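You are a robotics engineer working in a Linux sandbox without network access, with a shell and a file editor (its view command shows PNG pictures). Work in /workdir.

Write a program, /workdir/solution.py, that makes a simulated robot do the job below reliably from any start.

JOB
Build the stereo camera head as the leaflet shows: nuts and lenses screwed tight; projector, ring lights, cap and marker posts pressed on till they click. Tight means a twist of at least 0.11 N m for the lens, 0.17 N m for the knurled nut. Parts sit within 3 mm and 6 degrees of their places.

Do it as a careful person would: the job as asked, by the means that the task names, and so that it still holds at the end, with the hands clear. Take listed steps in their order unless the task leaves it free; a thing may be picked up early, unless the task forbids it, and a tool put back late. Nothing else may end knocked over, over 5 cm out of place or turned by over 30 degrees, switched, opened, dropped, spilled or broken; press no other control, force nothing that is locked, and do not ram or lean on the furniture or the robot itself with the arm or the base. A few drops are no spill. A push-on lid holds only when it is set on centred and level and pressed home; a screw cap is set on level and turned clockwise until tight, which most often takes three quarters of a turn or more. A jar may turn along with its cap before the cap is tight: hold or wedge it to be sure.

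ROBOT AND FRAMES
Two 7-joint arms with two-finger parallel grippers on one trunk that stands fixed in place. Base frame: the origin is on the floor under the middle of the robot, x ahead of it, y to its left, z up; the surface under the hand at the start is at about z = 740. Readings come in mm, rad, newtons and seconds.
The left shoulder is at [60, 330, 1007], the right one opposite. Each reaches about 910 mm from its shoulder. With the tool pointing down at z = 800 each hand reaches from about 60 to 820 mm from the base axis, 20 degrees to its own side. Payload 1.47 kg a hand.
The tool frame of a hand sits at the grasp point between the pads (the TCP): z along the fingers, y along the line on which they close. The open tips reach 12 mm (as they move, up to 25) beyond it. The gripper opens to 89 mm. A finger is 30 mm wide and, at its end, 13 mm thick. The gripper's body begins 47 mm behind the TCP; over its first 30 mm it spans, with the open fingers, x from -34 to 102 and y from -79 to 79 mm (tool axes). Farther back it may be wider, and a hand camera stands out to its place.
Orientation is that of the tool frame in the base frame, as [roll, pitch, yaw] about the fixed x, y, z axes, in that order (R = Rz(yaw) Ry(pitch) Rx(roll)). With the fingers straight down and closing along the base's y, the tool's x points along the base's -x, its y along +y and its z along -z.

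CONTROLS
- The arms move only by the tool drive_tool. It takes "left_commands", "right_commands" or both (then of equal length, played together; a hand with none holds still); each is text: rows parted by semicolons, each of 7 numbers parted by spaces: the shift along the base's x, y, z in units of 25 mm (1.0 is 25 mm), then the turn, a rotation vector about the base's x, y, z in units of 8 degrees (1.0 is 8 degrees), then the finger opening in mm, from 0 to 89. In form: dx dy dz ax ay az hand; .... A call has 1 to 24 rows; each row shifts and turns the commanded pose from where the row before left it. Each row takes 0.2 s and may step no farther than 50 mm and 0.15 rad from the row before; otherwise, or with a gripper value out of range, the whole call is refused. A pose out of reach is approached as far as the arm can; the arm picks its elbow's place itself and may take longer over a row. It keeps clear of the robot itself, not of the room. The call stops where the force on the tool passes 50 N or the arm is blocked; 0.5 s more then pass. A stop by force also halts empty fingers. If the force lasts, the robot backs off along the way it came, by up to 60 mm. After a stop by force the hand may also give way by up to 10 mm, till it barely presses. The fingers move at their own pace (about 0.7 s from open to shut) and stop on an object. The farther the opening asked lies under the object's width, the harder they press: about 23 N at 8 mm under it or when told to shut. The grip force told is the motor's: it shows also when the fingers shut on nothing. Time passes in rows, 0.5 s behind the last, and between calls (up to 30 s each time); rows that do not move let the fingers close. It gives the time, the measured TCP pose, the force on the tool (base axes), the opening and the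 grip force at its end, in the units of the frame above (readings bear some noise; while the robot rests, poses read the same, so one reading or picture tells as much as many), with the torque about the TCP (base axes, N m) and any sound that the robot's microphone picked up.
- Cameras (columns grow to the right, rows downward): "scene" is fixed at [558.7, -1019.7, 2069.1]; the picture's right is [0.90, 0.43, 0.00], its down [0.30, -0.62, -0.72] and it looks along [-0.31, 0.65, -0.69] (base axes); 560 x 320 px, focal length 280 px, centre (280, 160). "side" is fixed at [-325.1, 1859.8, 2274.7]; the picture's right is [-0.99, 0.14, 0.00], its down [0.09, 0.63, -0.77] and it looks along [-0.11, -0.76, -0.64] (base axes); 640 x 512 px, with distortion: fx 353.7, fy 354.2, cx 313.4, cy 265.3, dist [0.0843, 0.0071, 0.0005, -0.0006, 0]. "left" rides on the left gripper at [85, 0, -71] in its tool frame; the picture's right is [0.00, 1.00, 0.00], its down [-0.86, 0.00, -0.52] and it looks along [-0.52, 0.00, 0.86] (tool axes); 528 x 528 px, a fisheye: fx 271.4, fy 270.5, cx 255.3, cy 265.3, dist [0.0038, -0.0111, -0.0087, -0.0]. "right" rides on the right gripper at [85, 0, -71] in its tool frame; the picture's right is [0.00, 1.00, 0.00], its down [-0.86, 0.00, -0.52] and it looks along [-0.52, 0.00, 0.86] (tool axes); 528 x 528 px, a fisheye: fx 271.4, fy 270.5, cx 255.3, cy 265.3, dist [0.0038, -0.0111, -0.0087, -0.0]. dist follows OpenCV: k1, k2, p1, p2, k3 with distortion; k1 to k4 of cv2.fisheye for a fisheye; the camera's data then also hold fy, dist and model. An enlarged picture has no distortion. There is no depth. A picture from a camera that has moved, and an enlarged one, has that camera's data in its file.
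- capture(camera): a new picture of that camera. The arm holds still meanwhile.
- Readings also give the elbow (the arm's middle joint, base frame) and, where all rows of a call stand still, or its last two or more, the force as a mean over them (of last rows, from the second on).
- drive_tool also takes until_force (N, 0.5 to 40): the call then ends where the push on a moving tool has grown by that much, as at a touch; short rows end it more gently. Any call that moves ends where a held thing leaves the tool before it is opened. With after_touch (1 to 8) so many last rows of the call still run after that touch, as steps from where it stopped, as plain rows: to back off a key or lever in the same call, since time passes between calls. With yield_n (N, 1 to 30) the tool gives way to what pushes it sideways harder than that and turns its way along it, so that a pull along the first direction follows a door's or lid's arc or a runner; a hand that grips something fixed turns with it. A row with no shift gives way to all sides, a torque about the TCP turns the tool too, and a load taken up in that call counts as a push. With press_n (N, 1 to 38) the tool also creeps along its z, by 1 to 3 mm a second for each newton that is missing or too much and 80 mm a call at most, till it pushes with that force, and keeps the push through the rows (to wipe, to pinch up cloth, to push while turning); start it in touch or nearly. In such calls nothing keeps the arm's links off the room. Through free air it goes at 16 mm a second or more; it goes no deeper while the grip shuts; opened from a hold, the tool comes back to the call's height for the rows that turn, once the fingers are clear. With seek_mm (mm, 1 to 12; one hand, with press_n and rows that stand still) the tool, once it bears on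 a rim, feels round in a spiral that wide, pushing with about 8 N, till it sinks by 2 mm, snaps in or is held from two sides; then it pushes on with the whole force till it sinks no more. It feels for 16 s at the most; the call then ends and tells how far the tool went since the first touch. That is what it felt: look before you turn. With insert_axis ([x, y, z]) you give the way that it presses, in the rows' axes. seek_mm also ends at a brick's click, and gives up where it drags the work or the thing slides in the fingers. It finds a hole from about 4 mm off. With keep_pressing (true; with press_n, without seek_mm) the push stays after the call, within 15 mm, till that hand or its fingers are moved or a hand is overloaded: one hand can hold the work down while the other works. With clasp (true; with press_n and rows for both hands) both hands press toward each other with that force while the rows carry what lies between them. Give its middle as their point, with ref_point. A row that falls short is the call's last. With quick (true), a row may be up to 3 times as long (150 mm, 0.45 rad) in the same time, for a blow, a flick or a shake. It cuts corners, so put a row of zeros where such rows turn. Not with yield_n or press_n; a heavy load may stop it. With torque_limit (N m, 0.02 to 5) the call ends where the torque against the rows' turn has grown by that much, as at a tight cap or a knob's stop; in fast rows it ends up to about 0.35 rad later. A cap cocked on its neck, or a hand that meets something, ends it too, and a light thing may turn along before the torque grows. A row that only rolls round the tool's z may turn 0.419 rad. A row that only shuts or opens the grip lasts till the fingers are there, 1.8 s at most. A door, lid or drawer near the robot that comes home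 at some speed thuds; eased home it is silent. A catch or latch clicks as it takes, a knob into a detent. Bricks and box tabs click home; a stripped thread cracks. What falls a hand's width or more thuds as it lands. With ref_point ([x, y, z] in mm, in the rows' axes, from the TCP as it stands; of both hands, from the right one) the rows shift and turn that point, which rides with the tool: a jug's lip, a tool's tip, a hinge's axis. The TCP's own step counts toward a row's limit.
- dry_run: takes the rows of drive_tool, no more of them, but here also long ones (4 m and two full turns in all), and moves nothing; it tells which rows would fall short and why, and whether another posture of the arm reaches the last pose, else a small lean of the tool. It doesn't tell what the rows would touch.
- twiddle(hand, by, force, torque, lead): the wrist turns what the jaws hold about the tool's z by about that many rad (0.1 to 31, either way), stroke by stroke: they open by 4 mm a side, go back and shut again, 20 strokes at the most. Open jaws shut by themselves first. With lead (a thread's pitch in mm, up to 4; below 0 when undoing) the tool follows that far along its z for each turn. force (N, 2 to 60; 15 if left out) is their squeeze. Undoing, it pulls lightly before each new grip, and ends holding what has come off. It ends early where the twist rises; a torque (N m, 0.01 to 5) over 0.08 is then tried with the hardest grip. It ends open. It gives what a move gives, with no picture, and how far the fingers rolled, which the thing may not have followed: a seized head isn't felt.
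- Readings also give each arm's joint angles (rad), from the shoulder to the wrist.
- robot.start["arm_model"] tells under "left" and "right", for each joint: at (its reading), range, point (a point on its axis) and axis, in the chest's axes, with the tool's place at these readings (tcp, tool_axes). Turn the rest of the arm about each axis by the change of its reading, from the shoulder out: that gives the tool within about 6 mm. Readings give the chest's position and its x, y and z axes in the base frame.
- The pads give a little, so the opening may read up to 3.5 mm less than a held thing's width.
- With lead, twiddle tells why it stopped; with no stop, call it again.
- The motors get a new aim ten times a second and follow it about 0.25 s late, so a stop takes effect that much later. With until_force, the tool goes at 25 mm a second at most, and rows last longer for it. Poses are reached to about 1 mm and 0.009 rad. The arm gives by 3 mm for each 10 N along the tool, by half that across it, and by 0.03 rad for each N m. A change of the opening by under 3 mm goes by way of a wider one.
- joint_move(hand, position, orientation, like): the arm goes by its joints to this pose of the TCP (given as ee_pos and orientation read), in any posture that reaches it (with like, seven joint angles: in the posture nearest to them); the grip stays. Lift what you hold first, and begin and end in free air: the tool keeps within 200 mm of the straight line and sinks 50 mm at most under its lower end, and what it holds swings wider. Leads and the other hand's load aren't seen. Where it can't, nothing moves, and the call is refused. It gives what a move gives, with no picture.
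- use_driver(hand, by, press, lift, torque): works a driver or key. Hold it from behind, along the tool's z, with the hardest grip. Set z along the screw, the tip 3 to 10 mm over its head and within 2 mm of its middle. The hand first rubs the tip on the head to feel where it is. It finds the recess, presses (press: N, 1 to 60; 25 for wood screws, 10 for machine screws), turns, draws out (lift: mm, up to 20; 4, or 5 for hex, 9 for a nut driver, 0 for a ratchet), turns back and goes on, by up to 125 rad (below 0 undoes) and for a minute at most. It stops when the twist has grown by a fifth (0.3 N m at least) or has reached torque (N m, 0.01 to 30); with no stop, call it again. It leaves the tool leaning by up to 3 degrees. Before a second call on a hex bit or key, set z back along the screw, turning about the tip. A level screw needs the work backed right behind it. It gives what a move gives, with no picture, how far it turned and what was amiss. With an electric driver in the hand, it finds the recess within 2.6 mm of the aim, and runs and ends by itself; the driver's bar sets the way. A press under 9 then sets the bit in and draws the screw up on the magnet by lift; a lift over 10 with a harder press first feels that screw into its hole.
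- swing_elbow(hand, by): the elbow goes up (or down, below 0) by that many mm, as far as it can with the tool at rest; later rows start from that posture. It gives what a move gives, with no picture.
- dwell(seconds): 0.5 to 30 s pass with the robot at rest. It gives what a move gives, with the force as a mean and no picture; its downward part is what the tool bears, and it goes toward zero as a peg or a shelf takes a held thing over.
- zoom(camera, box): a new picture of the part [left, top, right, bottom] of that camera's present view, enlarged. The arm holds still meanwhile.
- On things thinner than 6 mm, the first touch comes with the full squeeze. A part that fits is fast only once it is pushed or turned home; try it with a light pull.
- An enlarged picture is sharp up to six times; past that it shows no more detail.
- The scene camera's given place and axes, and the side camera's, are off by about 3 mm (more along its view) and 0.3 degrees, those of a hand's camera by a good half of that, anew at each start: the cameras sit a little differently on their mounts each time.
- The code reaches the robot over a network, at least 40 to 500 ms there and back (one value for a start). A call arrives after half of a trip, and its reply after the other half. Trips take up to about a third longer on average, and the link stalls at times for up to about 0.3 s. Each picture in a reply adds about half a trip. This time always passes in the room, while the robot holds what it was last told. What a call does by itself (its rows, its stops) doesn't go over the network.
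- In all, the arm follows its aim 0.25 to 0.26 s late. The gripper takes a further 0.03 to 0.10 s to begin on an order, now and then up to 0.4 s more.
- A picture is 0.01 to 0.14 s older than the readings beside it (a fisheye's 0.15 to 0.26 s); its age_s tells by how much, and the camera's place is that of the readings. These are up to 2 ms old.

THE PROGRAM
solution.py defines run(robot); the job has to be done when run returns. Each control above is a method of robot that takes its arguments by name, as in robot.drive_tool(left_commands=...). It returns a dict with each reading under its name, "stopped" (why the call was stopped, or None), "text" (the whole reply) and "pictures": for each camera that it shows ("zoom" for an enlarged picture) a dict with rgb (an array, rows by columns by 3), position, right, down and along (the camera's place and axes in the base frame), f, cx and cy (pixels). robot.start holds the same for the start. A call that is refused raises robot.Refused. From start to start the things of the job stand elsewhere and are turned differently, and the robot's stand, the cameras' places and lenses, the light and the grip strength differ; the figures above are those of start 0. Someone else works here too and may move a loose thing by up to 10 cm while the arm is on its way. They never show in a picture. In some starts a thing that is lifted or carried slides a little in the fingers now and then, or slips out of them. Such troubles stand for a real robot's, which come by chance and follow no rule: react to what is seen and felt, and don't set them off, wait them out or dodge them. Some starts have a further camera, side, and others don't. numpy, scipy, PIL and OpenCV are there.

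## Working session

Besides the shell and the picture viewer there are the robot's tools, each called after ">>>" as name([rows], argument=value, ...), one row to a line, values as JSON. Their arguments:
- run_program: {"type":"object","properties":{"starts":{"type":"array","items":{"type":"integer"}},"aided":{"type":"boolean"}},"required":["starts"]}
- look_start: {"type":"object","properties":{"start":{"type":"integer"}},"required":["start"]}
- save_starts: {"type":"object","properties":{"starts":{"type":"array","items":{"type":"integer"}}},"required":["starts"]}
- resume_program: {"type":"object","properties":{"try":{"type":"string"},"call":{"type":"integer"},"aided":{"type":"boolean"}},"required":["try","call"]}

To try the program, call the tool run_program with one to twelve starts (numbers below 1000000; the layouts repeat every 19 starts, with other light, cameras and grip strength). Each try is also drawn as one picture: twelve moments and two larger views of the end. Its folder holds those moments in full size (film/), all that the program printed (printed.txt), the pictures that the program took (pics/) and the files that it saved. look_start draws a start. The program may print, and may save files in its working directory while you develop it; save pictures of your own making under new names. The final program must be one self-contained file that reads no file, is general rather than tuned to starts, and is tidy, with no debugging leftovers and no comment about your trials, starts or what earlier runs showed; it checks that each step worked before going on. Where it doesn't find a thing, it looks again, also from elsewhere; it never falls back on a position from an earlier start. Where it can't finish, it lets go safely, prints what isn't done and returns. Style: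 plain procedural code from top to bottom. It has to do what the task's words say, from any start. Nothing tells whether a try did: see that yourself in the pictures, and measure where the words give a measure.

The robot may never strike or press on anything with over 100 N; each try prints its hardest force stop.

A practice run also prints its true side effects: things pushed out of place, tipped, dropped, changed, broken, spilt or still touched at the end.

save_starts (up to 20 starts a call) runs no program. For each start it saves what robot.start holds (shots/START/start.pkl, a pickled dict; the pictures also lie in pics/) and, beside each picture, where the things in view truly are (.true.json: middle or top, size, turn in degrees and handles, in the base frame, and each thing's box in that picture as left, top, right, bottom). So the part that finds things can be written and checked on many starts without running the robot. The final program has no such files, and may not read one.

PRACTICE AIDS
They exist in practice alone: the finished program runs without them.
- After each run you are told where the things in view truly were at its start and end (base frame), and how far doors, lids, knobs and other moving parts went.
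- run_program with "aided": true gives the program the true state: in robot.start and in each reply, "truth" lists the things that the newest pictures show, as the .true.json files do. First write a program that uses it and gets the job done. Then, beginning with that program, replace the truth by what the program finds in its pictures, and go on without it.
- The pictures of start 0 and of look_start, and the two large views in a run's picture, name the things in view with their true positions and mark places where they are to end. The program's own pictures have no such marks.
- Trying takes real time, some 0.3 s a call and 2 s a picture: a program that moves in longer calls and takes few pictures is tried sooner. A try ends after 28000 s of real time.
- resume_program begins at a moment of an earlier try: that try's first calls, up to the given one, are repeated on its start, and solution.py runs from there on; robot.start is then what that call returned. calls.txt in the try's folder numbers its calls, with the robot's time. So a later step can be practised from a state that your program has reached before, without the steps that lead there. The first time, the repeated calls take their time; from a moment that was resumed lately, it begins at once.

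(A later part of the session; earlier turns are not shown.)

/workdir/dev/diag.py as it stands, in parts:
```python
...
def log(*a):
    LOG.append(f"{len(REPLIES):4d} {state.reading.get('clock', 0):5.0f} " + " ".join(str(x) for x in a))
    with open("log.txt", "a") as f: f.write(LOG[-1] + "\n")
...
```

```bash
cd /workdir && cat > dev/L.sh <<'E'
#!/bin/sh
# compact log: L.sh RUN FROMCALL TOCALL
awk -v a=${2:-0} -v b=${3:-9999} '$1>=a && $1<=b' /workdir/runs/$1/log.txt | grep -v "changed by as much as was asked" | sed -e "s/array(//g; s/'until_force'/uf/; s/'stopped': //; s/, 'insert_axis': \[0, 0, -1\]//; s/the left tool went since the first touch/went/; s/the right tool went since the first touch/went/; s/true-est/E/; s/  */ /g" | cut -c1-${4:-170}
E
chmod +x dev/L.sh; dev/L.sh 021_start4 282 | grep -v "thing\|plan" | head -64; echo; dev/L.sh 021_start17 0 260 | grep -v " rel \|seat \| thing 0.[6-9]" | head -75
```

```text
 282 613 load 0.76 slid [-0.7 0.5 1.6] [0.3 0.2 0. ] E [ 0.8 0.1 -2.6] yaw -130.0 tilt 0
 282 613 body 0.78 moved [-1.3 -0.5 0.5] 0.2 E [-0.3 1. -2.4] yaw -90.0 tilt 0
 282 613 seat 0.79 shift [0. 0.4]
 283 616 rel [-0.4 -0.4 8.5] 0.3 {uf: 4}
 284 618 rel [-1. -0.2 2.6] 0.3 stop {uf: 3}
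 284 618 entered True
 287 620 body 0.62 moved [ 0.3 0.5 -0. ] 0.02 E [-0.5 0.5 -2.3] yaw -90.0 tilt 0
 287 620 inspect 0.78 height 2.2 off [-0.8 -0.2] E [ 0.3 0.7 -2.6] yaw -129.0 tilt 0
 303 662 drive {'torque_limit': 0.09350000000000001} {'the torque grew by the amount asked'} [444.8, 155.9, 826.1] F [0.9, 0.2, 0.2] gap 31.4
 304 674 twidd {'by': 4, 'lead': 0.75, 'torque': 0.17} {'the twist at the wrist rose to the torque asked for', 'fingers rolled': '0.035', 'strokes': '2'} [445.1, 156.2, 8
 304 674 tight True calls 8
 307 676 body 0.75 moved [ 1. -0.4 -0.1] 0.12 E [-1.5 0.9 -2.3] yaw -90.0 tilt 0
 307 676 inspect 0.83 height -1.2 off [-0.3 0.5] E [-1.1 0.4 -1. ] yaw -128.0 tilt 0
 307 676 == cap (0, 0)
 322 697 load 0.81 slid [-1. -0.3 0.1] [-1.2 -0.3 0. ] E [ 0.5 1.3 -2.1] yaw -81.0 tilt 0
 322 697 body 0.76 moved [-2.1 -0.2 -0.9] -0.02 E [ 0.6 1.1 -1.3] yaw -90.0 tilt 0
 322 697 seat 0.37 shift [ 0. -0.]
 323 699 rel [ 0.5 0.5 12.1] 0.3 {uf: 4}
 324 700 rel [ 0.8 0.2 12. ] 0.3 {uf: 4}
 325 701 rel [ 1. 0.1 13.2] 0.2 {uf: 4}
 326 702 rel [ 0.9 0.1 13. ] 0.2 {uf: 4}
 327 705 rel [-0.2 -0.3 1.7] 0.2 stop {uf: 3}
 327 705 entered True
 328 706 rel [-0.4 -0.3 0.6] 0.3 {uf: 6}
 329 708 rel [-0.1 0.1 0.2] 0.3 {uf: 10}
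 330 709 drive {uf: 14} {'heard': 'snap'} [444.5, 91.0, 816.0] F [-3.5, -6.8, 16.2] gap 28.7
 330 709 rel [ 0.2 -0.4 -0.9] 0.3 {uf: 14}
 330 709 pushed True
 333 712 body 0.64 moved [0.7 0.7 0.5] 0.09 E [-0.2 0.4 -1.9] yaw -90.0 tilt 0
 333 712 inspect 0.85 height -0.1 off [-0.2 -0.2] E [ 0.1 0.6 -1.6] yaw -81.0 tilt 0
 333 712 == ring light (0, -64)
 346 728 load 0.85 slid [-0.3 -0.1 0.3] [0.3 0.1 0. ] E [ 0. 0.8 -2.6] yaw -90.0 tilt 0
 346 728 body 0.78 moved [ 0.1 -0.2 0.1] -0.02 E [-0.3 0.6 -1.9] yaw -90.0 tilt 0
 346 728 seat 0.69 shift [-0.2 0.2]
 347 731 rel [-0.3 -0.1 40.8] 0.1 {uf: 4}
 348 733 rel [-0.8 -0.2 31. ] 0.1 {uf: 3}
 348 733 entered True
 349 735 rel [-0.2 -0.2 5.3] 0.1 {uf: 6}
 350 737 rel [ 0.7 -0.8 1.5] 0.2 stop {uf: 6}
 350 737 pushed True
 353 739 body 0.67 moved [-0.5 0.4 0. ] 0.1 E [ 0.3 0.2 -1.9] yaw -90.0 tilt 0
 353 739 inspect 0.84 height 1.4 off [ 0.8 -0.4] E [ 0.4 0.6 -2.4] yaw -90.0 tilt 0
 353 739 == ring light (0, 64)
 366 760 load 0.85 slid [ 1.6 0. -0. ] [ 0. -0.2 0. ] E [-1.6 -0.2 -1.9] yaw -111.0 tilt 0
 366 760 body 0.79 moved [ 1.8 0.5 -0.2] -0.28 E [-1.5 -0.2 -1.8] yaw -90.0 tilt 0
 366 760 seat 0.73 shift [-0.4 0.3]
 367 762 rel [ 1.4 -0.6 41.8] 0.1 {uf: 4}
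 368 763 rel [ 1.2 -0.7 41.6] 0.1 {uf: 4}
 369 764 rel [ 0. -0.6 41.3] 0.1 {uf: 4}
 370 765 rel [ 0.2 -0.5 41.3] 0.1 {uf: 4}
 371 767 rel [ 0.2 -0.3 32.4] 0.1 {uf: 3}
 371 767 entered True
 372 769 rel [-1. 0.1 6.5] 0.1 {uf: 6}
 373 771 rel [ 0.5 -0.7 0.7] 0.1 stop {uf: 6}
 373 771 pushed True
 376 774 body 0.71 moved [-0.2 0.4 0. ] 0.26 E [-1.3 -0.6 -1.8] yaw -90.0 tilt 0
 376 774 inspect 0.85 height 1.0 off [ 0.9 -0.6] E [-0.9 -0.1 -1.8] yaw -111.0 tilt 0
 376 774 == marker post (50, -30)
 389 792 load 0.71 slid [-0.4 -0. 0.5] [-0.1 1.6 -0. ] E [-1.3 -1.7 -0.7] yaw 105.0 tilt 2
 389 792 body 0.74 moved [ 0.4 -0.4 0.4] 0.18 E [-1.8 -0.2 -2.1] yaw -90.0 tilt 0
 389 792 seat 0.55 shift [-0.2 0.3]
 390 794 rel [ 1.3 -0.1 12.9] 0.2 {uf: 4}
 391 795 rel [ 0.2 -0.2 13.6] 0.4 {uf: 4}
 392 798 rel [-0.1 0.8 2.3] 0.1 {uf: 3}

 0 0 == projector (0, 0)
 27 75 cameras [[ 0.7, -0.5, -0.6, -0.3, 0.1, -0.3]), [-0.3, -1. , 1.8, -0.1, -0.1, -0.1])]
 27 75 stock 14 body [593.2 39.9 740. ] 0.1
 27 75 plan ('left', 18, (0, 0, 0, 1), 'at', [466. , 302.8, 740.5]), 'yaw', 132, '->', -180, 42, 42)
 40 116 load 0.74 slid [-1.2 -1.5 -0.4] [ 0.4 -0.5 -0.6] E [-2.2 2.3 -0.9] yaw -90.0 tilt 1
 40 116 body 0.81 moved [ 4.1 -1.6 0.9] 0.18 E [-2.3 1.6 -0.9] yaw -90.0 tilt 0
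 43 124 drive {'press_n': 6, 'seek_mm': 3} {'it sank and bears again, or is held from two sides', 'went': '[-0.8, -0.2, -12.4]', 'heard': 'snap'} [598.6, 40.1, 791.5] F [
 43 124 entered True
 43 124 pushed True
 46 127 body 0.79 moved [0.4 0.3 0.5] 0.22 E [-2.7 1.3 -1.5] yaw -90.0 tilt 0
 46 127 inspect 0.72 height -0.7 off [-1.7 -0. ] E [-1. 1.3 -0.7] yaw -90.0 tilt 0
 46 127 == camera module (0, -64)
 46 127 plan ('right', 14, (0, 0, 0, 1), 'at', [ 650.6, -259.3, 739.9]), 'yaw', -113, '->', -90, 52, 52)
 60 148 load 0.79 slid [-0.7 -0.2 0.4] [-0.2 0.2 0.4] E [ 0.4 0.5 -0.5] yaw -90.0 tilt 0
 60 148 body 0.81 moved [-3.6 1.4 -0.7] 0.24 E [ 1. -0.1 -0.8] yaw -90.0 tilt 0
 65 156 entered True
 66 158 pushed True
 69 161 body 0.71 moved [ 0.1 -0.2 0.1] 0.11 E [ 0.9 0.2 -0.9] yaw -90.0 tilt 0
 69 161 inspect 0.87 height -0.1 off [-0.6 -0.4] E [ 1.3 0.6 -0.8] yaw -90.0 tilt 0
 69 161 == camera module (0, 64)
 69 161 plan ('left', 34, (0, 14, 0, 0.65), 'at', [767.2, 211.1, 739.9]), 'yaw', -173, '->', 90, 52, 52)
 73 171 !! back off <run_path>.Trouble: the camera module is not where it was score 0.34
 86 187 stock [('face', [759, -13], 0), ('ring', [667, 351], 0), ('ring', [454, -107], 0), ('came', [767, 211], 0), ('lens', [669, -184], 0), ('lens', [659, 218], 0), ('m
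 86 187 plan ('left', 34, (0, 14, 0, 0.65), 'at', [767. , 210.7, 739.9]), 'yaw', -173, '->', 90, 52, 52)
 100 230 load 0.88 slid [-1.2 -1.2 0.6] [-0.2 -0. -0. ] E [ 0.7 2.7 -1.3] yaw -90.0 tilt 1
 100 230 body 0.78 moved [ 1.3 -2.7 0.5] 0.12 E [ 0.8 2.4 -1.4] yaw -90.0 tilt 0
 103 240 drive {'press_n': 6, 'seek_mm': 3} {'it sank and bears again, or is held from two sides', 'went': '[-1.8, 1.4, 0.3]'} [593.6, 108.1, 793.6] F [0.6, 0.3, 2.1] gap
 103 240 entered True
 103 240 pushed True
 106 243 body 0.75 moved [-0.6 0. -0.1] 0.2 E [ 1.3 3.4 -1.4] yaw -90.0 tilt 0
 106 243 inspect 0.84 height 0.1 off [-0.6 0.5] E [ 1.2 2.9 -1.4] yaw -90.0 tilt 0
 106 243 == face plate (0, 0)
 117 264 raked [-50.6 3.2 -0. ] -0.2
 117 264 plan ('right', 55, (270, 0, 40, 1), 'at', [708.7, -9.8, 741.3]), 'yaw', 88, '->', -90, 74, 74)
 130 288 load 0.91 slid [-0.8 0.6 0.8] [-0.4 0.3 0.3] E [ 0.7 0.6 -1.3] yaw -90.0 tilt 0
 130 288 body 0.8 moved [-0.2 3.1 -0.8] -0.02 E [ 1.6 0.3 -0.6] yaw -90.0 tilt 0
 132 295 entered True
 134 298 pushed True
 137 302 body 0.53 moved [ 0.1 -0.2 -0.2] 0.55 E [ 1.5 0.5 -0.4] yaw -90.0 tilt 0
 137 302 inspect 0.85 height 0.9 off [-0.3 0.8] E [ 0.8 0.7 -1.3] yaw -90.0 tilt 0
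 137 302 == nut (8, -120.3)
 137 302 plan ('right', 8, (0, 0, 0, 1), 'at', [ 493.4, -166.2, 740.2]), 'yaw', -90, '->', -104, 41, 41)
 150 320 load 0.81 slid [-0.7 1.4 1.7] [-0.5 -0.5 -0. ] E [ 0.9 -0.7 -2.2] yaw -5.0 tilt 1
 150 320 body 0.73 moved [-1.1 0.2 0.6] 0.05 E [ 2.6 0.3 -1. ] yaw -90.0 tilt 0
 155 344 drive {'press_n': 6, 'seek_mm': 3} {'went': '[-5.6, -5.3, -0.7]'} [596.6, -86.5, 822.0] F [1.2, -2.9, 6.2] gap 23.7
 155 344 entered True
 158 347 !! back off <run_path>.Trouble: the body is not where it was score 0.29
 177 389 stock [('ring', [667, 351], 0), ('ring', [454, -107], 0), ('lens', [669, -184], 0), ('lens', [659, 218], 0), ('mark', [458, 40], 0), ('mark', [458, -20], 0), ('m
 177 389 plan ('left', 36, (0, 7, 0, 1), 'at', [541.5, 378.8, 740. ]), 'yaw', 135, '->', 89, 41, 41)
 188 419 drive {} {'left hand out of reach, approached as far as the arm can': 'row 14 (row 14: joint 1 at its end (1 is at the shoulder); short by 9.'} [595.7, -75.9, 84
 190 419 load 0.81 slid [-0.9 -1.7 2.9] [0.3 0. 0. ] E [ 1.2 3.4 -2.5] yaw -143.0 tilt 1
 190 419 body 0.61 moved [ 2. -0.3 0.2] -1.3 E [ 0.4 0.2 -1.2] yaw -91.0 tilt 0
 193 440 drive {'press_n': 6, 'seek_mm': 3} {'left hand out of reach, approached as far as the arm can': 'row 2 (row 2: joint 1 at its end (1 is at the shoulder); short b
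 193 440 entered False
 194 441 drive {} {'left hand out of reach, approached as far as the arm can': 'row 1 (row 1: joint 1 at its end (1 is at the shoulder); short by 9.0 '} [598.7, -76.2, 83
 196 441 load 0.8 slid [-0.3 0.2 -0.1] [-0.1 -0.2 -0. ] E [ 1.3 3.6 -2.8] yaw -142.0 tilt 0
 196 441 body 0.61 moved [-1.5 -1.7 0.5] -1.05 E [ 1.9 1.9 -1.7] yaw -91.0 tilt 0
 199 462 drive {'press_n': 6, 'seek_mm': 3} {'left hand out of reach, approached as far as the arm can': 'row 2 (row 2: joint 1 at its end (1 is at the shoulder); short b
 199 462 entered False
 200 464 drive {} {'left hand out of reach, approached as far as the arm can': 'row 1 (row 1: joint 1 at its end (1 is at the shoulder); short by 12.0'} [600.4, -75.7, 83
 202 464 load 0.8 slid [ 0.2 0.4 -1.3] [-2. -0.4 0. ] E [ 0.5 3.4 -1.2] yaw -140.0 tilt 1
 202 464 body 0.63 moved [ 0. -0.2 0.3] -1.0 E [ 1.9 2.1 -2. ] yaw -91.0 tilt 0
 203 466 drive {uf: 4} {'left hand out of reach, approached as far as the arm can': 'row 1 (row 1: joint 1 at its end (1 is at the shoulder); short by 3.0 '} [600.6, -75.
 205 468 drive {uf: 4} {'left hand out of reach, approached as far as the arm can': 'row 1 (row 1: joint 1 at its end (1 is at the shoulder); short by 4.0 '} [600.7, -75.
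 208 487 drive {'press_n': 6, 'seek_mm': 3} {'left hand out of reach, approached as far as the arm can': 'row 2 (row 2: joint 1 at its end (1 is at the shoulder); short b
 208 487 entered False
 208 487 !! back off <run_path>.Trouble: the nut does not go into its place score 0.0
 233 538 stock [('ring', [667, 351], 0), ('ring', [454, -107], 0), ('lens', [669, -184], 0), ('lens', [659, 218], 0), ('mark', [459, -20], 0), ('mark', [458, 40], 0), ('m
 233 538 plan ('left', 36, (0, 7, 0, 1), 'at', [540.9, 378.2, 740. ]), 'yaw', 135, '->', 89, 41, 41)
 244 565 drive {} {'left hand out of reach, approached as far as the arm can': 'row 14 (row 14: joint 1 at its end (1 is at the shoulder); short by 11'} [595.9, -74.8, 84
 246 565 load 0.79 slid [-0.8 -0.9 1.3] [-1.5 -1.1 -0. ] E [ 1. 2.4 -1. ] yaw -143.0 tilt 0
 246 565 body 0.62 moved [ 0.8 -1.6 0.2] -1.1 E [ 1.6 1.6 -1.4] yaw -91.0 tilt 0
 247 568 drive {uf: 4} {'left hand out of reach, approached as far as the arm can': 'row 2 (row 2: joint 1 at its end (1 is at the shoulder); short by 5.0 '} [596.4, -75.
 249 570 drive {uf: 4} {'left hand out of reach, approached as far as the arm can': 'row 1 (row 1: joint 1 at its end (1 is at the shoulder); short by 4.0 '} [596.9, -74.
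 252 590 drive {'press_n': 6, 'seek_mm': 3} {'left hand out of reach, approached as far as the arm can': 'row 2 (row 2: joint 1 at its end (1 is at the shoulder); short b
```

```bash
cd /workdir && cat build.sh && wc -l src/*.py dev/diag.py && cat src/a_head.py
```

```text
#!/bin/sh
cd /workdir
if [ "$1" = final ]; then cat src/a_head.py src/b_head.py > solution.py; else cat src/a_head.py src/b_head.py dev/diag.py > solution.py; fi
python3 -c "import ast;ast.parse(open('/workdir/solution.py').read())" && wc -l solution.py
  524 src/a_head.py
  767 src/b_head.py
   70 dev/diag.py
 1361 total
"""Builds the stereo camera head with a two-armed robot.

The hand cameras find the parts by matching edge models of them. Every part is then
looked at closely, gripped, measured in the fingers, set on its place by touch, and
checked. Lengths are in mm, forces in N, angles in degrees unless said otherwise.
"""
from functools import lru_cache
from itertools import product
from types import SimpleNamespace as Record

import cv2
import numpy as np
from scipy.spatial.transform import Rotation

SIDE = {"left": 1, "right": -1}
UP = np.array([0.0, 0.0, 1.0])
WORK_AREA = (210, 860, -560, 560)
MAP_CORNER, MAP_CELL, MAP_SIZE = (60, -760), 2.0, (470, 760)
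# Room for the hand, from ample to tight: gap to other things, gap to the gripped part, cost.
MARGINS = ((8, 8, 0), (4, 6, 6), (2, 3.5, 20))
TONES = ("white", "dark", "red", "teal", "light")

# What is known of the robot and of the table.
state = Record(robot=None, reading={}, clicked=False, table=740.0, hands={},
               body=None, built=[], things=[], fixtures=[])


class Trouble(Exception):
    """A step did not work out."""


# ------------------------------------------------------------------ poses

def turn(axis, degrees):
    return Rotation.from_euler(axis, degrees, degrees=True).as_matrix()


def pose(position, rotation=np.eye(3)):
    matrix = np.eye(4)
    matrix[:3, :3], matrix[:3, 3] = rotation, position
    return matrix


def apply(matrix, points):
    return np.asarray(points, float) @ matrix[:3, :3].T + matrix[:3, 3]


def shifted(matrix, shift):
    return pose(matrix[:3, 3] + shift, matrix[:3, :3])


def raised(matrix, height):
    return shifted(matrix, UP * height)


def heading(matrix):
    return np.degrees(np.arctan2(matrix[1, 0], matrix[0, 0]))


def tilt(matrix):
    return np.degrees(np.arccos(np.clip(matrix[2, 2], -1, 1)))


def turn_between(first, second):
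    """The rotation vector, in rad, that leads from one pose's attitude to the other's."""
    return Rotation.from_matrix(second[:3, :3] @ first[:3, :3].T).as_rotvec()


def apart(first, second):
    """The distance between two poses, seen from above."""
    return np.linalg.norm(first[:2, 3] - second[:2, 3])


def fingers_down(yaw, lean=0.0):
    """A tool attitude. At yaw 0 the camera is on the robot's side; a positive lean raises it."""
    return turn("z", yaw) @ turn("y", lean) @ np.diag([-1.0, 1.0, -1.0])


# ------------------------------------------------------------------ shapes
# A shape holds edges (point, direction), solids that hide what is behind them
# (boxes, upright rods, balls), and spots of known colour.

SHAPE_COLUMNS = {"edges": 6, "boxes": 6, "rods": 5, "balls": 4, "spots": 4}


def shape(*pieces, **rows):
    return {key: np.vstack([np.reshape(piece.get(key, []), (-1, width)) for piece in (*pieces, rows)])
            for key, width in SHAPE_COLUMNS.items()}


def moved(piece, x, y, z):
    shift = {"edges": [x, y, z, 0, 0, 0], "boxes": [x, y, z] * 2, "rods": [x, y, 0, z, z],
             "balls": [x, y, z, 0], "spots": [x, y, z, 0]}
    return {key: piece[key] + shift[key] for key in SHAPE_COLUMNS}


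def line(start, end):
    start, span = np.array(start, float), np.subtract(end, start)
    length = np.linalg.norm(span)
    count = int(np.sqrt(length) * 1.6) + 1
    steps = (np.arange(count)[:, None] + 0.75) / (count + 0.5)
    return shape(edges=np.c_[start + steps * span, np.tile(span / length, (count, 1))])


def frame(x0, x1, y0, y1, z):
    corners = [(x0, y0, z), (x1, y0, z), (x1, y1, z), (x0, y1, z)]
    return shape(*(line(corners[i - 1], corners[i]) for i in range(4)))


def round_trip(count):
    angles = (np.arange(count) + 0.5) * 2 * np.pi / count
    return np.cos(angles), np.sin(angles)


def circle(radius, z):
    cos, sin = round_trip(int(np.sqrt(radius) * 9))
    return shape(edges=np.c_[radius * cos, radius * sin, z + 0 * cos, -sin, cos, 0 * cos])


def block(x0, x1, y0, y1, z0, z1):
    return shape(frame(x0, x1, y0, y1, z1), boxes=[x0, y0, z0, x1, y1, z1])


def cube(half_x, half_y, height):
    """A block with all its edges, which are slightly rounded."""
    x, y = half_x - 0.25, half_y - 0.25
    uprights = [line((i * x, j * y, 0), (i * x, j * y, height)) for i in (-1, 1) for j in (-1, 1)]
    return shape(block(-x, x, -y, y, 0.25, height - 0.25), frame(-x, x, -y, y, 0.25), *uprights)


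def rod(radius, z0, z1, bevel=0.0):
    return shape(circle(radius, z0), circle(radius - bevel, z1), rods=[0, 0, radius, z0, z1])


def paint(tone, radius, z, count=8):
    cos, sin = round_trip(count)
    return shape(spots=np.c_[radius * cos, radius * sin, z + 0 * cos, TONES.index(tone) + 0 * cos])


def dabs(tone, *points):
    return shape(spots=[(*point, TONES.index(tone)) for point in points])


EYES = [(0, -64), (0, 64)]
STUDS = [(8, -120.3), (8, 120.3)]
PEGS = [(50, -30), (-50, -110), (-50, 100)]

STUD = rod(3, 0.3, 15.8, 0.3)
PEG = shape(circle(2.2, 10.5), frame(-11, 11, -10.5, 10.5, 0), rods=[0, 0, 3, 0, 9])
BODY = shape(
    shape(*(line((x, -106, 22), (x, 106, 22)) for x in (-29, 29)), boxes=[-29, -106, 0, 29, 106, 22]),
    block(-29, 29, -135, -106, 0, 38), block(-29, 29, 106, 135, 0, 38),
    frame(-18.8, 18.8, -13.8, 13.8, 22),
    *(frame(-18.8, 18.8, y - 18.8, y + 18.8, 22) for _, y in EYES),
    *(moved(STUD, x, y, 38) for x, y in STUDS),
    *(block(*sorted((np.sign(x) * 29, np.sign(x) * 61)), y - 10.5, y + 10.5, 0, 8) for x, y in PEGS),
    *(moved(shape(circle(2.2, 10.5), rods=[0, 0, 3, 0, 9]), x, y, 8) for x, y in PEGS),
    dabs("light", *((x, y, 38) for x in (-20, 20) for y in (-120, 120))))
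PLATE = shape(
    block(-29, 29, -135, 135, 0, 8), circle(11.9, 8),
    *(moved(shape(circle(15.3, 8), circle(22.9, 8), circle(26.6, 8), paint("teal", 19, 8, 4),
                  paint("light", 24.8, 8, 4)), x, y, 0) for x, y in EYES),
    *(moved(circle(3.65, 8), x, y, 0) for x, y in STUDS),
    dabs("teal", *((x, y, 8) for x in (-20, 20) for y in (-120, -25, 25, 120))),
    dabs("teal", *((-x, y, 8) for x, y in STUDS)))
MODULE = shape(cube(18, 18, 30), rod(14.55, 30, 42.1), circle(11.5, 42.1), paint("light", 13, 42, 4),
               paint("teal", 21, 30, 4), paint("dark", 4, 42, 4))
PROJECTOR = shape(cube(18, 12.8, 30), rod(11, 30, 50.3, 1.2), circle(7, 50.3), paint("dark", 6, 50, 4),
                  dabs("red", *((x, y, 30) for x in (-15, 15) for y in (-9, 0, 9))))
NUT = shape(rod(12.4, 4.2, 17, 0.15), circle(3.5, 17), rod(7.5, 0, 4), paint("light", 8, 17))
LENS = shape(rod(16.05, 5.2, 38.8, 0.3), circle(16.05, 20), circle(11.85, 39.3), rod(11, 0, 5),
             paint("dark", 14, 39), paint("dark", 6, 39, 4))
RING = shape(rod(27, 0.2, 14), circle(17.1, 14), paint("white", 18.7, 14, 7), paint("white", 25.5, 14))
CAP = shape(rod(14.5, 0.4, 12.6, 0.1), paint("white", 11, 12.6), paint("white", 1.5, 12.6, 4))
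POST = shape(rod(6.95, -0.2, 58), paint("light", 4, 80.5, 4), paint("dark", 7, 25), paint("dark", 7, 45),
             balls=[0, 0, 71.8, 9.5])


RACK = shape(boxes=[-18, -26, -8, 18, 26, 0], rods=[0, 0, 3, 0, 10])


def kind(form, size, symmetry, hold=None, seat=0.0, rim=0.0, base=None, pitch=0.0, torque=0.0, clicks=False):
    """size: half widths and height; symmetry: the turn after which it looks the same, 0 if round;
    hold: the height at which it is gripped and how far the fingertips reach past that;
    seat and rim: the height of its foot over the table when it is home and when it first
    meets its base; base: what it goes onto, and at which height that stands."""
    return Record(shape=form, size=size, symmetry=symmetry, hold=hold, seat=seat, rim=rim, base=base,
                  pitch=pitch, torque=torque, clicks=clicks)


KINDS = {
    "body": kind(BODY, (29, 135, 54), 360),
    "face plate": kind(PLATE, (29, 135, 8), 360, (5, 3.8), 38, 58),
    "ring light": kind(RING, (27, 27, 14), 0, (9, 5.5), 46, 84.5, (LENS, 45.5), clicks=True),
    "camera module": kind(MODULE, (18, 18, 42), 90, (25, 7.5), 8, 22),
    "projector": kind(PROJECTOR, (18, 13, 50), 180, (25, 7.5), 8, 22, clicks=True),
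    "lens": kind(LENS, (16, 16, 39), 0, (25, 10), 45.5, 50, (MODULE, 8), pitch=0.75, torque=0.17),
    "marker post": kind(POST, (9.5, 9.5, 81), 0, (71.8, 13), 8, 18.5, (PEG, 8), clicks=True),
    "cap": kind(CAP, (14.5, 14.5, 12.6), 0, (8, 5.5), 48.5, 58, (PROJECTOR, 8), clicks=True),
    "nut": kind(NUT, (12.4, 12.4, 17), 0, (11, 6.3), 46, 54, (STUD, 38), pitch=1.0, torque=0.25),
}

# The leaflet's steps: each part with its place on the body.
STEPS = [("projector", (0, 0)), *(("camera module", eye) for eye in EYES), ("face plate", (0, 0)),
         *(("nut", stud) for stud in STUDS), *(("lens", eye) for eye in EYES), ("cap", (0, 0)),
         *(("ring light", eye) for eye in EYES), *(("marker post", peg) for peg in PEGS)]


def tip_reach(gap):
    """How far the fingertips stand beyond the TCP at this opening."""
    return np.sqrt(56.3 ** 2 - ((gap - 17) / 2) ** 2) - 31.1


def hand_boxes(gap):
    """The fingers, their links, the housing, its side levers, its plug, the camera and the wrist."""
    inner, tip = gap / 2, tip_reach(gap)
    return np.array([[-15, inner, tip - 44, 15, inner + 13, tip], [-15, -inner - 13, tip - 44, 15, -inner, tip],
                     [-16, inner, -50, 16, inner + 33, tip - 42], [-16, -inner - 33, -50, 16, -inner, tip - 42],
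                     [-31, -52, -180, 31, 52, -46], [-11, -87, -95, 11, 87, -46],
                     [-58, -20, -135, -30, 20, -84], [35, -22, -135, 111, 22, -65], [-45, -45, -290, 45, 45, -140]])


def outline(form, eye):
    """A shape's edges together with the rims of its rods and balls as seen from the eye."""
    parts = [form["edges"]]
    for x, y, radius, z0, z1 in form["rods"]:
        away = eye[:2] - (x, y)
        spread = np.arccos(min(radius / (np.linalg.norm(away) + 1e-9), 1))
        for angle in np.arctan2(away[1], away[0]) + np.array([-spread, spread]):
            at = (x + radius * np.cos(angle), y + radius * np.sin(angle))
            parts.append(line((*at, z0), (*at, z1))["edges"])
    for *centre, radius in form["balls"]:
        view = eye - centre
        distance = np.linalg.norm(view)
        axes = np.linalg.svd(view[None])[2][[1, 2, 0]]
        rim = circle(radius * np.sqrt(1 - (radius / distance) ** 2), 0)["edges"]
        parts.append(np.c_[rim[:, :3] @ axes + centre + view * (radius / distance) ** 2, rim[:, 3:] @ axes])
    return np.vstack(parts)


def hidden(form, points, eye, margin):
    """Which points the shape's solids, grown by the margin, hide from the eye."""
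    ray = eye - points
    ray[np.abs(ray) < 1e-6] = 1e-6
    result = np.zeros(len(points), bool)
    for box in form["boxes"]:
        low, high = (box[:3] - margin - points) / ray, (box[3:] + margin - points) / ray
        enter, leave = np.minimum(low, high).max(1), np.maximum(low, high).min(1)
        result |= (enter < leave) & (leave > 0) & (enter < 1)
    for x, y, radius, z0, z1 in form["rods"]:
        offset = points[:, :2] - (x, y)
        a, b = (ray[:, :2] ** 2).sum(1), (offset * ray[:, :2]).sum(1)
        root = np.sqrt(np.maximum(b * b - a * ((offset ** 2).sum(1) - (radius + margin) ** 2), 0))
        low, high = (z0 - margin - points[:, 2]) / ray[:, 2], (z1 + margin - points[:, 2]) / ray[:, 2]
        enter = np.maximum((-b - root) / a, np.minimum(low, high))
        leave = np.minimum((-b + root) / a, np.maximum(low, high))
        result |= (enter < leave) & (leave > 0) & (enter < 1)
    for *centre, radius in form["balls"]:
        along = np.clip(((centre - points) * ray).sum(1) / (ray ** 2).sum(1), 0, 1)
        result |= np.linalg.norm(points + along[:, None] * ray - centre, axis=1) < radius + margin
    return result


# ------------------------------------------------------------------ reading pictures

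def camera_pose(picture):
    left, _, right = np.linalg.svd(np.array([picture["right"], picture["down"], picture["along"]], float).T)
    return pose(picture["position"], left @ right)


def make_view(hand, picture, blockers):
    """A pinhole picture with its camera; blockers are (shape, pose) pairs that stand in the way."""
    image = cv2.GaussianBlur(picture["rgb"].astype(np.float32), (0, 0), 0.8)
    pixels = image[::6, ::6].reshape(-1, 3) + 1
    level = pixels.mean(1)
    usual = np.percentile(level, 65)
    plain = (np.ptp(pixels, axis=1) < 0.16 * level) & (level > 0.6 * usual) & (level < 1.4 * usual)
    return Record(hand=hand, image=image, blockers=blockers, mount=camera_pose(picture),
                  grey=np.median(pixels[plain] if plain.sum() > 100 else pixels, axis=0),
                  focal=picture["f"], centre=np.array([picture["cx"], picture["cy"]]))


def screened(view, *blockers):
    return Record(**{**vars(view), "blockers": [*view.blockers, *blockers]})


def camera_of(view):
    return view.mount @ state.hands[view.hand].camera_error


def project(view, points):
    local = apply(np.linalg.inv(camera_of(view)), points)
    return local[..., :2] / np.maximum(local[..., 2:], 1.0) * view.focal + view.centre


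def in_picture(view, pixels):
    return ((pixels > 3) & (pixels < np.array(view.image.shape[1::-1]) - 4)).all(-1)


def sample(image, pixels):
    return cv2.remap(image, pixels.astype(np.float32), None, cv2.INTER_LINEAR, borderMode=cv2.BORDER_REPLICATE)


def tones(view, colours):
    """How well colours fit each of TONES, from 0 to 1, judged against the table's grey."""
    red, green, blue = np.moveaxis(colours / view.grey + 0.02, -1, 0)
    level = (red + green + blue) / 3
    warm, cool = (red - green) / (red + green), (blue - red) / (blue + red)
    neutral = (0.14 - np.abs(cool)) / 0.06
    return np.clip([np.minimum((level - 1.0) / 0.2, neutral), (0.8 - level) / 0.2, (warm - 0.1) / 0.15,
                    np.minimum((cool - 0.04) / 0.06, (1.1 - level) / 0.2),
                    np.minimum((level - 0.6) / 0.2, neutral)], 0, 1)


def in_sight(view, form, place, points):
    """Which points, given in the frame of the shape at this place, the picture shows."""
    eye, world = camera_of(view)[:3, 3], apply(place, points)
    seen = in_picture(view, project(view, world)) & ~hidden(form, points, apply(np.linalg.inv(place), eye), -0.45)
    for blocker, blocker_place in view.blockers:
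        back = np.linalg.inv(blocker_place)
        seen &= ~hidden(blocker, apply(back, world), apply(back, eye), 1.0)
    return seen


def edge_misfits(view, form, place, reach):
    """Looks for the shape's edges up to reach mm from where they should be. Gives the edge
    points, the direction in which each is measured, its misfit in mm and its clarity."""
    eye = camera_of(view)[:3, 3]
    edges = outline(form, apply(np.linalg.inv(place), eye))
    edges = edges[in_sight(view, form, place, edges[:, :3])]
    points, along = apply(place, edges[:, :3]), edges[:, 3:] @ place[:3, :3].T
    if len(points) < 6:
        return np.zeros((0, 3)), np.zeros((0, 3)), np.zeros(0), np.zeros(0)
    across = np.cross(along, points - eye)
    across /= np.linalg.norm(across, axis=1, keepdims=True) + 1e-9
    pixels = project(view, points)
    tangent = project(view, points + 0.01 * along) - pixels
    tangent /= np.linalg.norm(tangent, axis=1, keepdims=True) + 1e-12
    normal = tangent[:, ::-1] * (1, -1)
    scale = ((project(view, points + 0.01 * across) - pixels) * normal).sum(1) / 0.01
    span = np.maximum(reach * np.abs(scale), 1.5)[:, None]
    steps = np.arange(-span.max() - 1.5, span.max() + 1.5, 0.5)
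    track = pixels[:, None] + steps[:, None] * normal[:, None]
    profile = np.mean([sample(view.image, track + k * tangent[:, None]) for k in (-2, -1, 0, 1, 2)], axis=0)
    slope = np.sqrt(((profile[:, 2:] - profile[:, :-2]) ** 2).mean(2)) * 130 / view.grey.mean()
    before, peak, after, steps = slope[:, :-2], slope[:, 1:-1], slope[:, 2:], steps[2:-2]
    merit = np.sqrt(np.minimum(peak, 25)) * np.exp(-(steps / span) ** 2)
    merit *= (peak >= before) & (peak > after) & (np.abs(steps) <= span)
    best = np.arange(len(points)), merit.argmax(1)
    bend = np.minimum(before[best] - 2 * peak[best] + after[best], -1e-6)
    offset = steps[best[1]] + 0.25 * np.clip((before[best] - after[best]) / bend, -2, 2)
    clarity = np.clip((peak[best] - 1.5) / 4, 0, 1) * (merit[best] > 0)
    return points, across, offset / scale, clarity


def twist_rows(points, across, place):
    """How a small shift (mm) and turn (rad) of a frame, in its own axes, moves edges across."""
    return np.c_[across @ place[:3, :3], np.cross(points - place[:3, 3], across) @ place[:3, :3]]


def twisted(place, twist):
    return place @ pose(twist[:3], Rotation.from_rotvec(twist[3:]).as_matrix())


def twist_to(place, other):
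    step = np.linalg.inv(place) @ other
    return np.r_[step[:3, 3], Rotation.from_matrix(step[:3, :3]).as_rotvec()]


def solve_robustly(rows, misfits, clarity, reach, drift, leeway):
    """The step that best removes the misfits while the total drift stays within its leeway."""
    step, stiffness = np.zeros(len(drift)), (0.5 / leeway) ** 2
    for _ in range(8):
        weights = clarity / (1 + ((misfits - rows @ step) / (0.25 * reach + 0.05)) ** 2)
        step = np.linalg.solve(rows.T @ (rows * weights[:, None]) + np.diag(stiffness),
                               rows.T @ (weights * misfits) - stiffness * drift)
    return step


def leeway_of(x, y, z, roll, pitch, yaw):
    return np.maximum(np.r_[x, y, z, np.radians([roll, pitch, yaw])], 1e-5)


def narrowing(reach):
    return [reach * 0.62 ** k for k in range(12) if reach * 0.62 ** k > 0.7] + [0.7]


def fit(form, start, views, leeway, reach=4.0, axes=None):
    """Moves the shape till its edges lie on those in the pictures. The leeway tells how freely
    it may shift and turn, along its own axes or along those given."""
    handle = first = start if axes is None else pose(start[:3, 3], axes)
    to_shape = np.linalg.inv(handle) @ start
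    for width in narrowing(reach):
        found = [edge_misfits(view, form, handle @ to_shape, width) for view in views]
        points, across, misfits, clarity = (np.concatenate(column) for column in zip(*found))
        rows = twist_rows(points, across, handle)
        handle = twisted(handle, solve_robustly(rows, misfits, clarity, width, twist_to(first, handle), leeway))
    return handle @ to_shape


def fit_cameras(views, start):
    """Finds the body's pose together with the way each hand camera really sits on its mount.
    The arm's reading for each picture may be a little off as well."""
    sources = [*SIDE, *range(len(views))]
    leeway = np.r_[leeway_of(10, 10, 1.5, 0.03, 0.03, 5), np.tile(leeway_of(1.3, 1.3, 3, 0.17, 0.17, 0.17), 2),
                   np.tile(leeway_of(0.5, 0.5, 0.5, 0.06, 0.06, 0.06), len(views))]
    twists, mounts = np.zeros((1 + len(sources), 6)), [view.mount for view in views]
    for width in narrowing(6.0) + [0.7]:
        columns, body = [], twisted(start, twists[0])
        for number, view in enumerate(views):
            points, across, misfits, clarity = edge_misfits(view, BODY, body, width)
            own = -twist_rows(points, across, camera_of(view))
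            rows = [twist_rows(points, across, body)] + [own * (source in (view.hand, number)) for source in sources]
            columns.append((np.hstack(rows), misfits, clarity))
        twists += solve_robustly(*map(np.concatenate, zip(*columns)), width, twists.ravel(), leeway).reshape(-1, 6)
        for hand, twist in zip(SIDE, twists[1:]):
            state.hands[hand].camera_error = twisted(np.eye(4), twist)
        for view, mount, twist in zip(views, mounts, twists[3:]):
            view.mount = twisted(mount, twist)
    return twisted(start, twists[0])


def best_fit(form, starts, view, leeway, reach=3.0, axes=None):
    """The best of the fits from several starts, with its likeness."""
    fits = [fit(form, start, [view], leeway, reach, axes) for start in starts]
    return max(((place, likeness(form, place, [view])) for place in fits), key=lambda pair: pair[1])


def likeness(form, place, views):
    """The share of the shape's edges that the pictures show just where they should be."""
    found, looked_for = 0.0, 10.0
    for view in views:
        _, _, misfits, clarity = edge_misfits(view, form, place, 0.7)
        pixel = np.linalg.norm(place[:3, 3] - view.mount[:3, 3]) / view.focal
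        found += (clarity / (1 + (misfits / max(0.4, 0.9 * pixel)) ** 4)).sum()
        looked_for += len(misfits)
    return found / looked_for


def colour_match(form, place, views):
    """The share of right spots for that colour of the shape which fits the pictures worst."""
    marks = {}
    for view in views:
        spots = form["spots"][in_sight(view, form, place, form["spots"][:, :3])]
        if len(spots):
            fits = tones(view, sample(view.image, project(view, apply(place, spots[:, :3]))[None])[0])
            for tone, row in zip(spots[:, 3].astype(int), fits.T):
                marks.setdefault(tone, []).append(row[tone])
    return min((np.mean(row) for row in marks.values()), default=0.0)


def plan_maps(views, area, cell, z):
    """Edge directions and tones on a level plane, averaged over the pictures that show it."""
    x, y = np.meshgrid(np.arange(area[0], area[1], cell), np.arange(area[2], area[3], cell), indexing="ij")
    grid = np.dstack([x, y, z + 0 * x])
    total, count = np.zeros((2 + len(TONES), *x.shape), np.float32), np.zeros(x.shape, np.float32)
    for view in views:
        rows, columns = np.nonzero(in_picture(view, project(view, grid[::8, ::8])))
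        if len(rows) == 0:
            continue
        window = tuple(slice(max(8 * line.min() - 8, 0), 8 * line.max() + 8) for line in (rows, columns))
        pixels = project(view, grid[window])
        inside = in_picture(view, pixels)
        blur = 0.4 * cell * view.focal / (camera_of(view)[2, 3] - z)
        top = sample(cv2.GaussianBlur(view.image, (0, 0), blur), pixels)
        gx, gy = (cv2.Sobel(top / view.grey, cv2.CV_32F, j, i, scale=1 / 8) for i, j in ((1, 0), (0, 1)))
        xx, yy, xy = (np.einsum("ijk,ijk->ij", a, b) / 3 for a, b in ((gx, gx), (gy, gy), (gx, gy)))
        layers = np.concatenate([np.array([xx - yy, 2 * xy]) / (xx + yy + 0.025 ** 2), tones(view, top)])
        total[(slice(None), *window)] += inside * layers
        count[window] += inside
    return total / np.maximum(count, 1)


def marks_from_above(form, place):
    """The level edges and the spots of a shape that show from all round above it."""
    back = np.linalg.inv(place)
    edges = outline(form, apply(back, (0.1, 0.1, 400)))
    edges = edges[np.abs(edges[:, 3:] @ place[2, :3]) < 0.5]
    eyes = apply(back, [(150 * cos, 150 * sin, 400) for cos, sin in zip(*round_trip(5))])
    edges, spots = (rows[np.mean([hidden(form, rows[:, :3], eye, -0.45) for eye in eyes], axis=0) < limit]
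                    for rows, limit in ((edges, 0.3), (form["spots"], 0.5)))
    return edges[::len(edges) // 120 + 1], spots


def candidates(spec, search, rest, count):
    """The likeliest poses of a thing in the area of a search, each with a rough score;
    rest is the pose in which it would lie at the origin."""
    area = search.area
    cell, border = (2.5, 60) if spec.size[1] > 100 else (1.25, 36)
    edges, spots = marks_from_above(spec.shape, rest)
    upright = tilt(rest) < 1
    best = best_yaw = None

    def layers_at(point):
        key = cell, 2 * round(point[2] / 2)
        if key not in search.maps:
            wide = np.add(area, np.array([-1, 1, -1, 1]) * border * cell)
            search.maps[key] = plan_maps(search.views, wide, cell, state.table + key[1]).astype(np.float32)
        i, j = np.rint(point[:2] / cell).astype(int) + border
        return search.maps[key][:, i:i - 2 * border, j:j - 2 * border]

    for yaw in np.arange(0, max(spec.symmetry, 1) if upright else 360, 2.5 if cell > 2 else 7.5):
        place = pose((0, 0, 0), turn("z", yaw)) @ rest
        score = 0
        for point, along in zip(apply(place, edges[:, :3]), edges[:, 3:] @ place[:3, :3].T):
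            layers, (u, v) = layers_at(point), along[:2].astype(np.float32)
            score = score + (v * v - u * u) * layers[0] - 2 * u * v * layers[1]
        score = np.maximum(score / len(edges), 0)
        for tone in set(spots[:, 3].astype(int)):
            chosen = apply(place, spots[spots[:, 3] == tone, :3])
            score *= 0.15 + 0.85 * sum(layers_at(point)[2 + tone] for point in chosen) / len(chosen)
        if best is None:
            best, best_yaw = score, np.zeros(score.shape)
        best_yaw[score > best] = yaw
        best = np.maximum(best, score)
    result, near = [], int(spec.size[0] / cell)
    for _ in range(count):
        i, j = np.unravel_index(best.argmax(), best.shape)
        if best[i, j] < 0.12:
            break
        found = pose((area[0] + i * cell, area[2] + j * cell, state.table), turn("z", best_yaw[i, j]))
        result.append((found @ rest, best[i, j]))
        best[max(i - near, 0):i + near, max(j - near, 0):j + near] = 0
    return result
```

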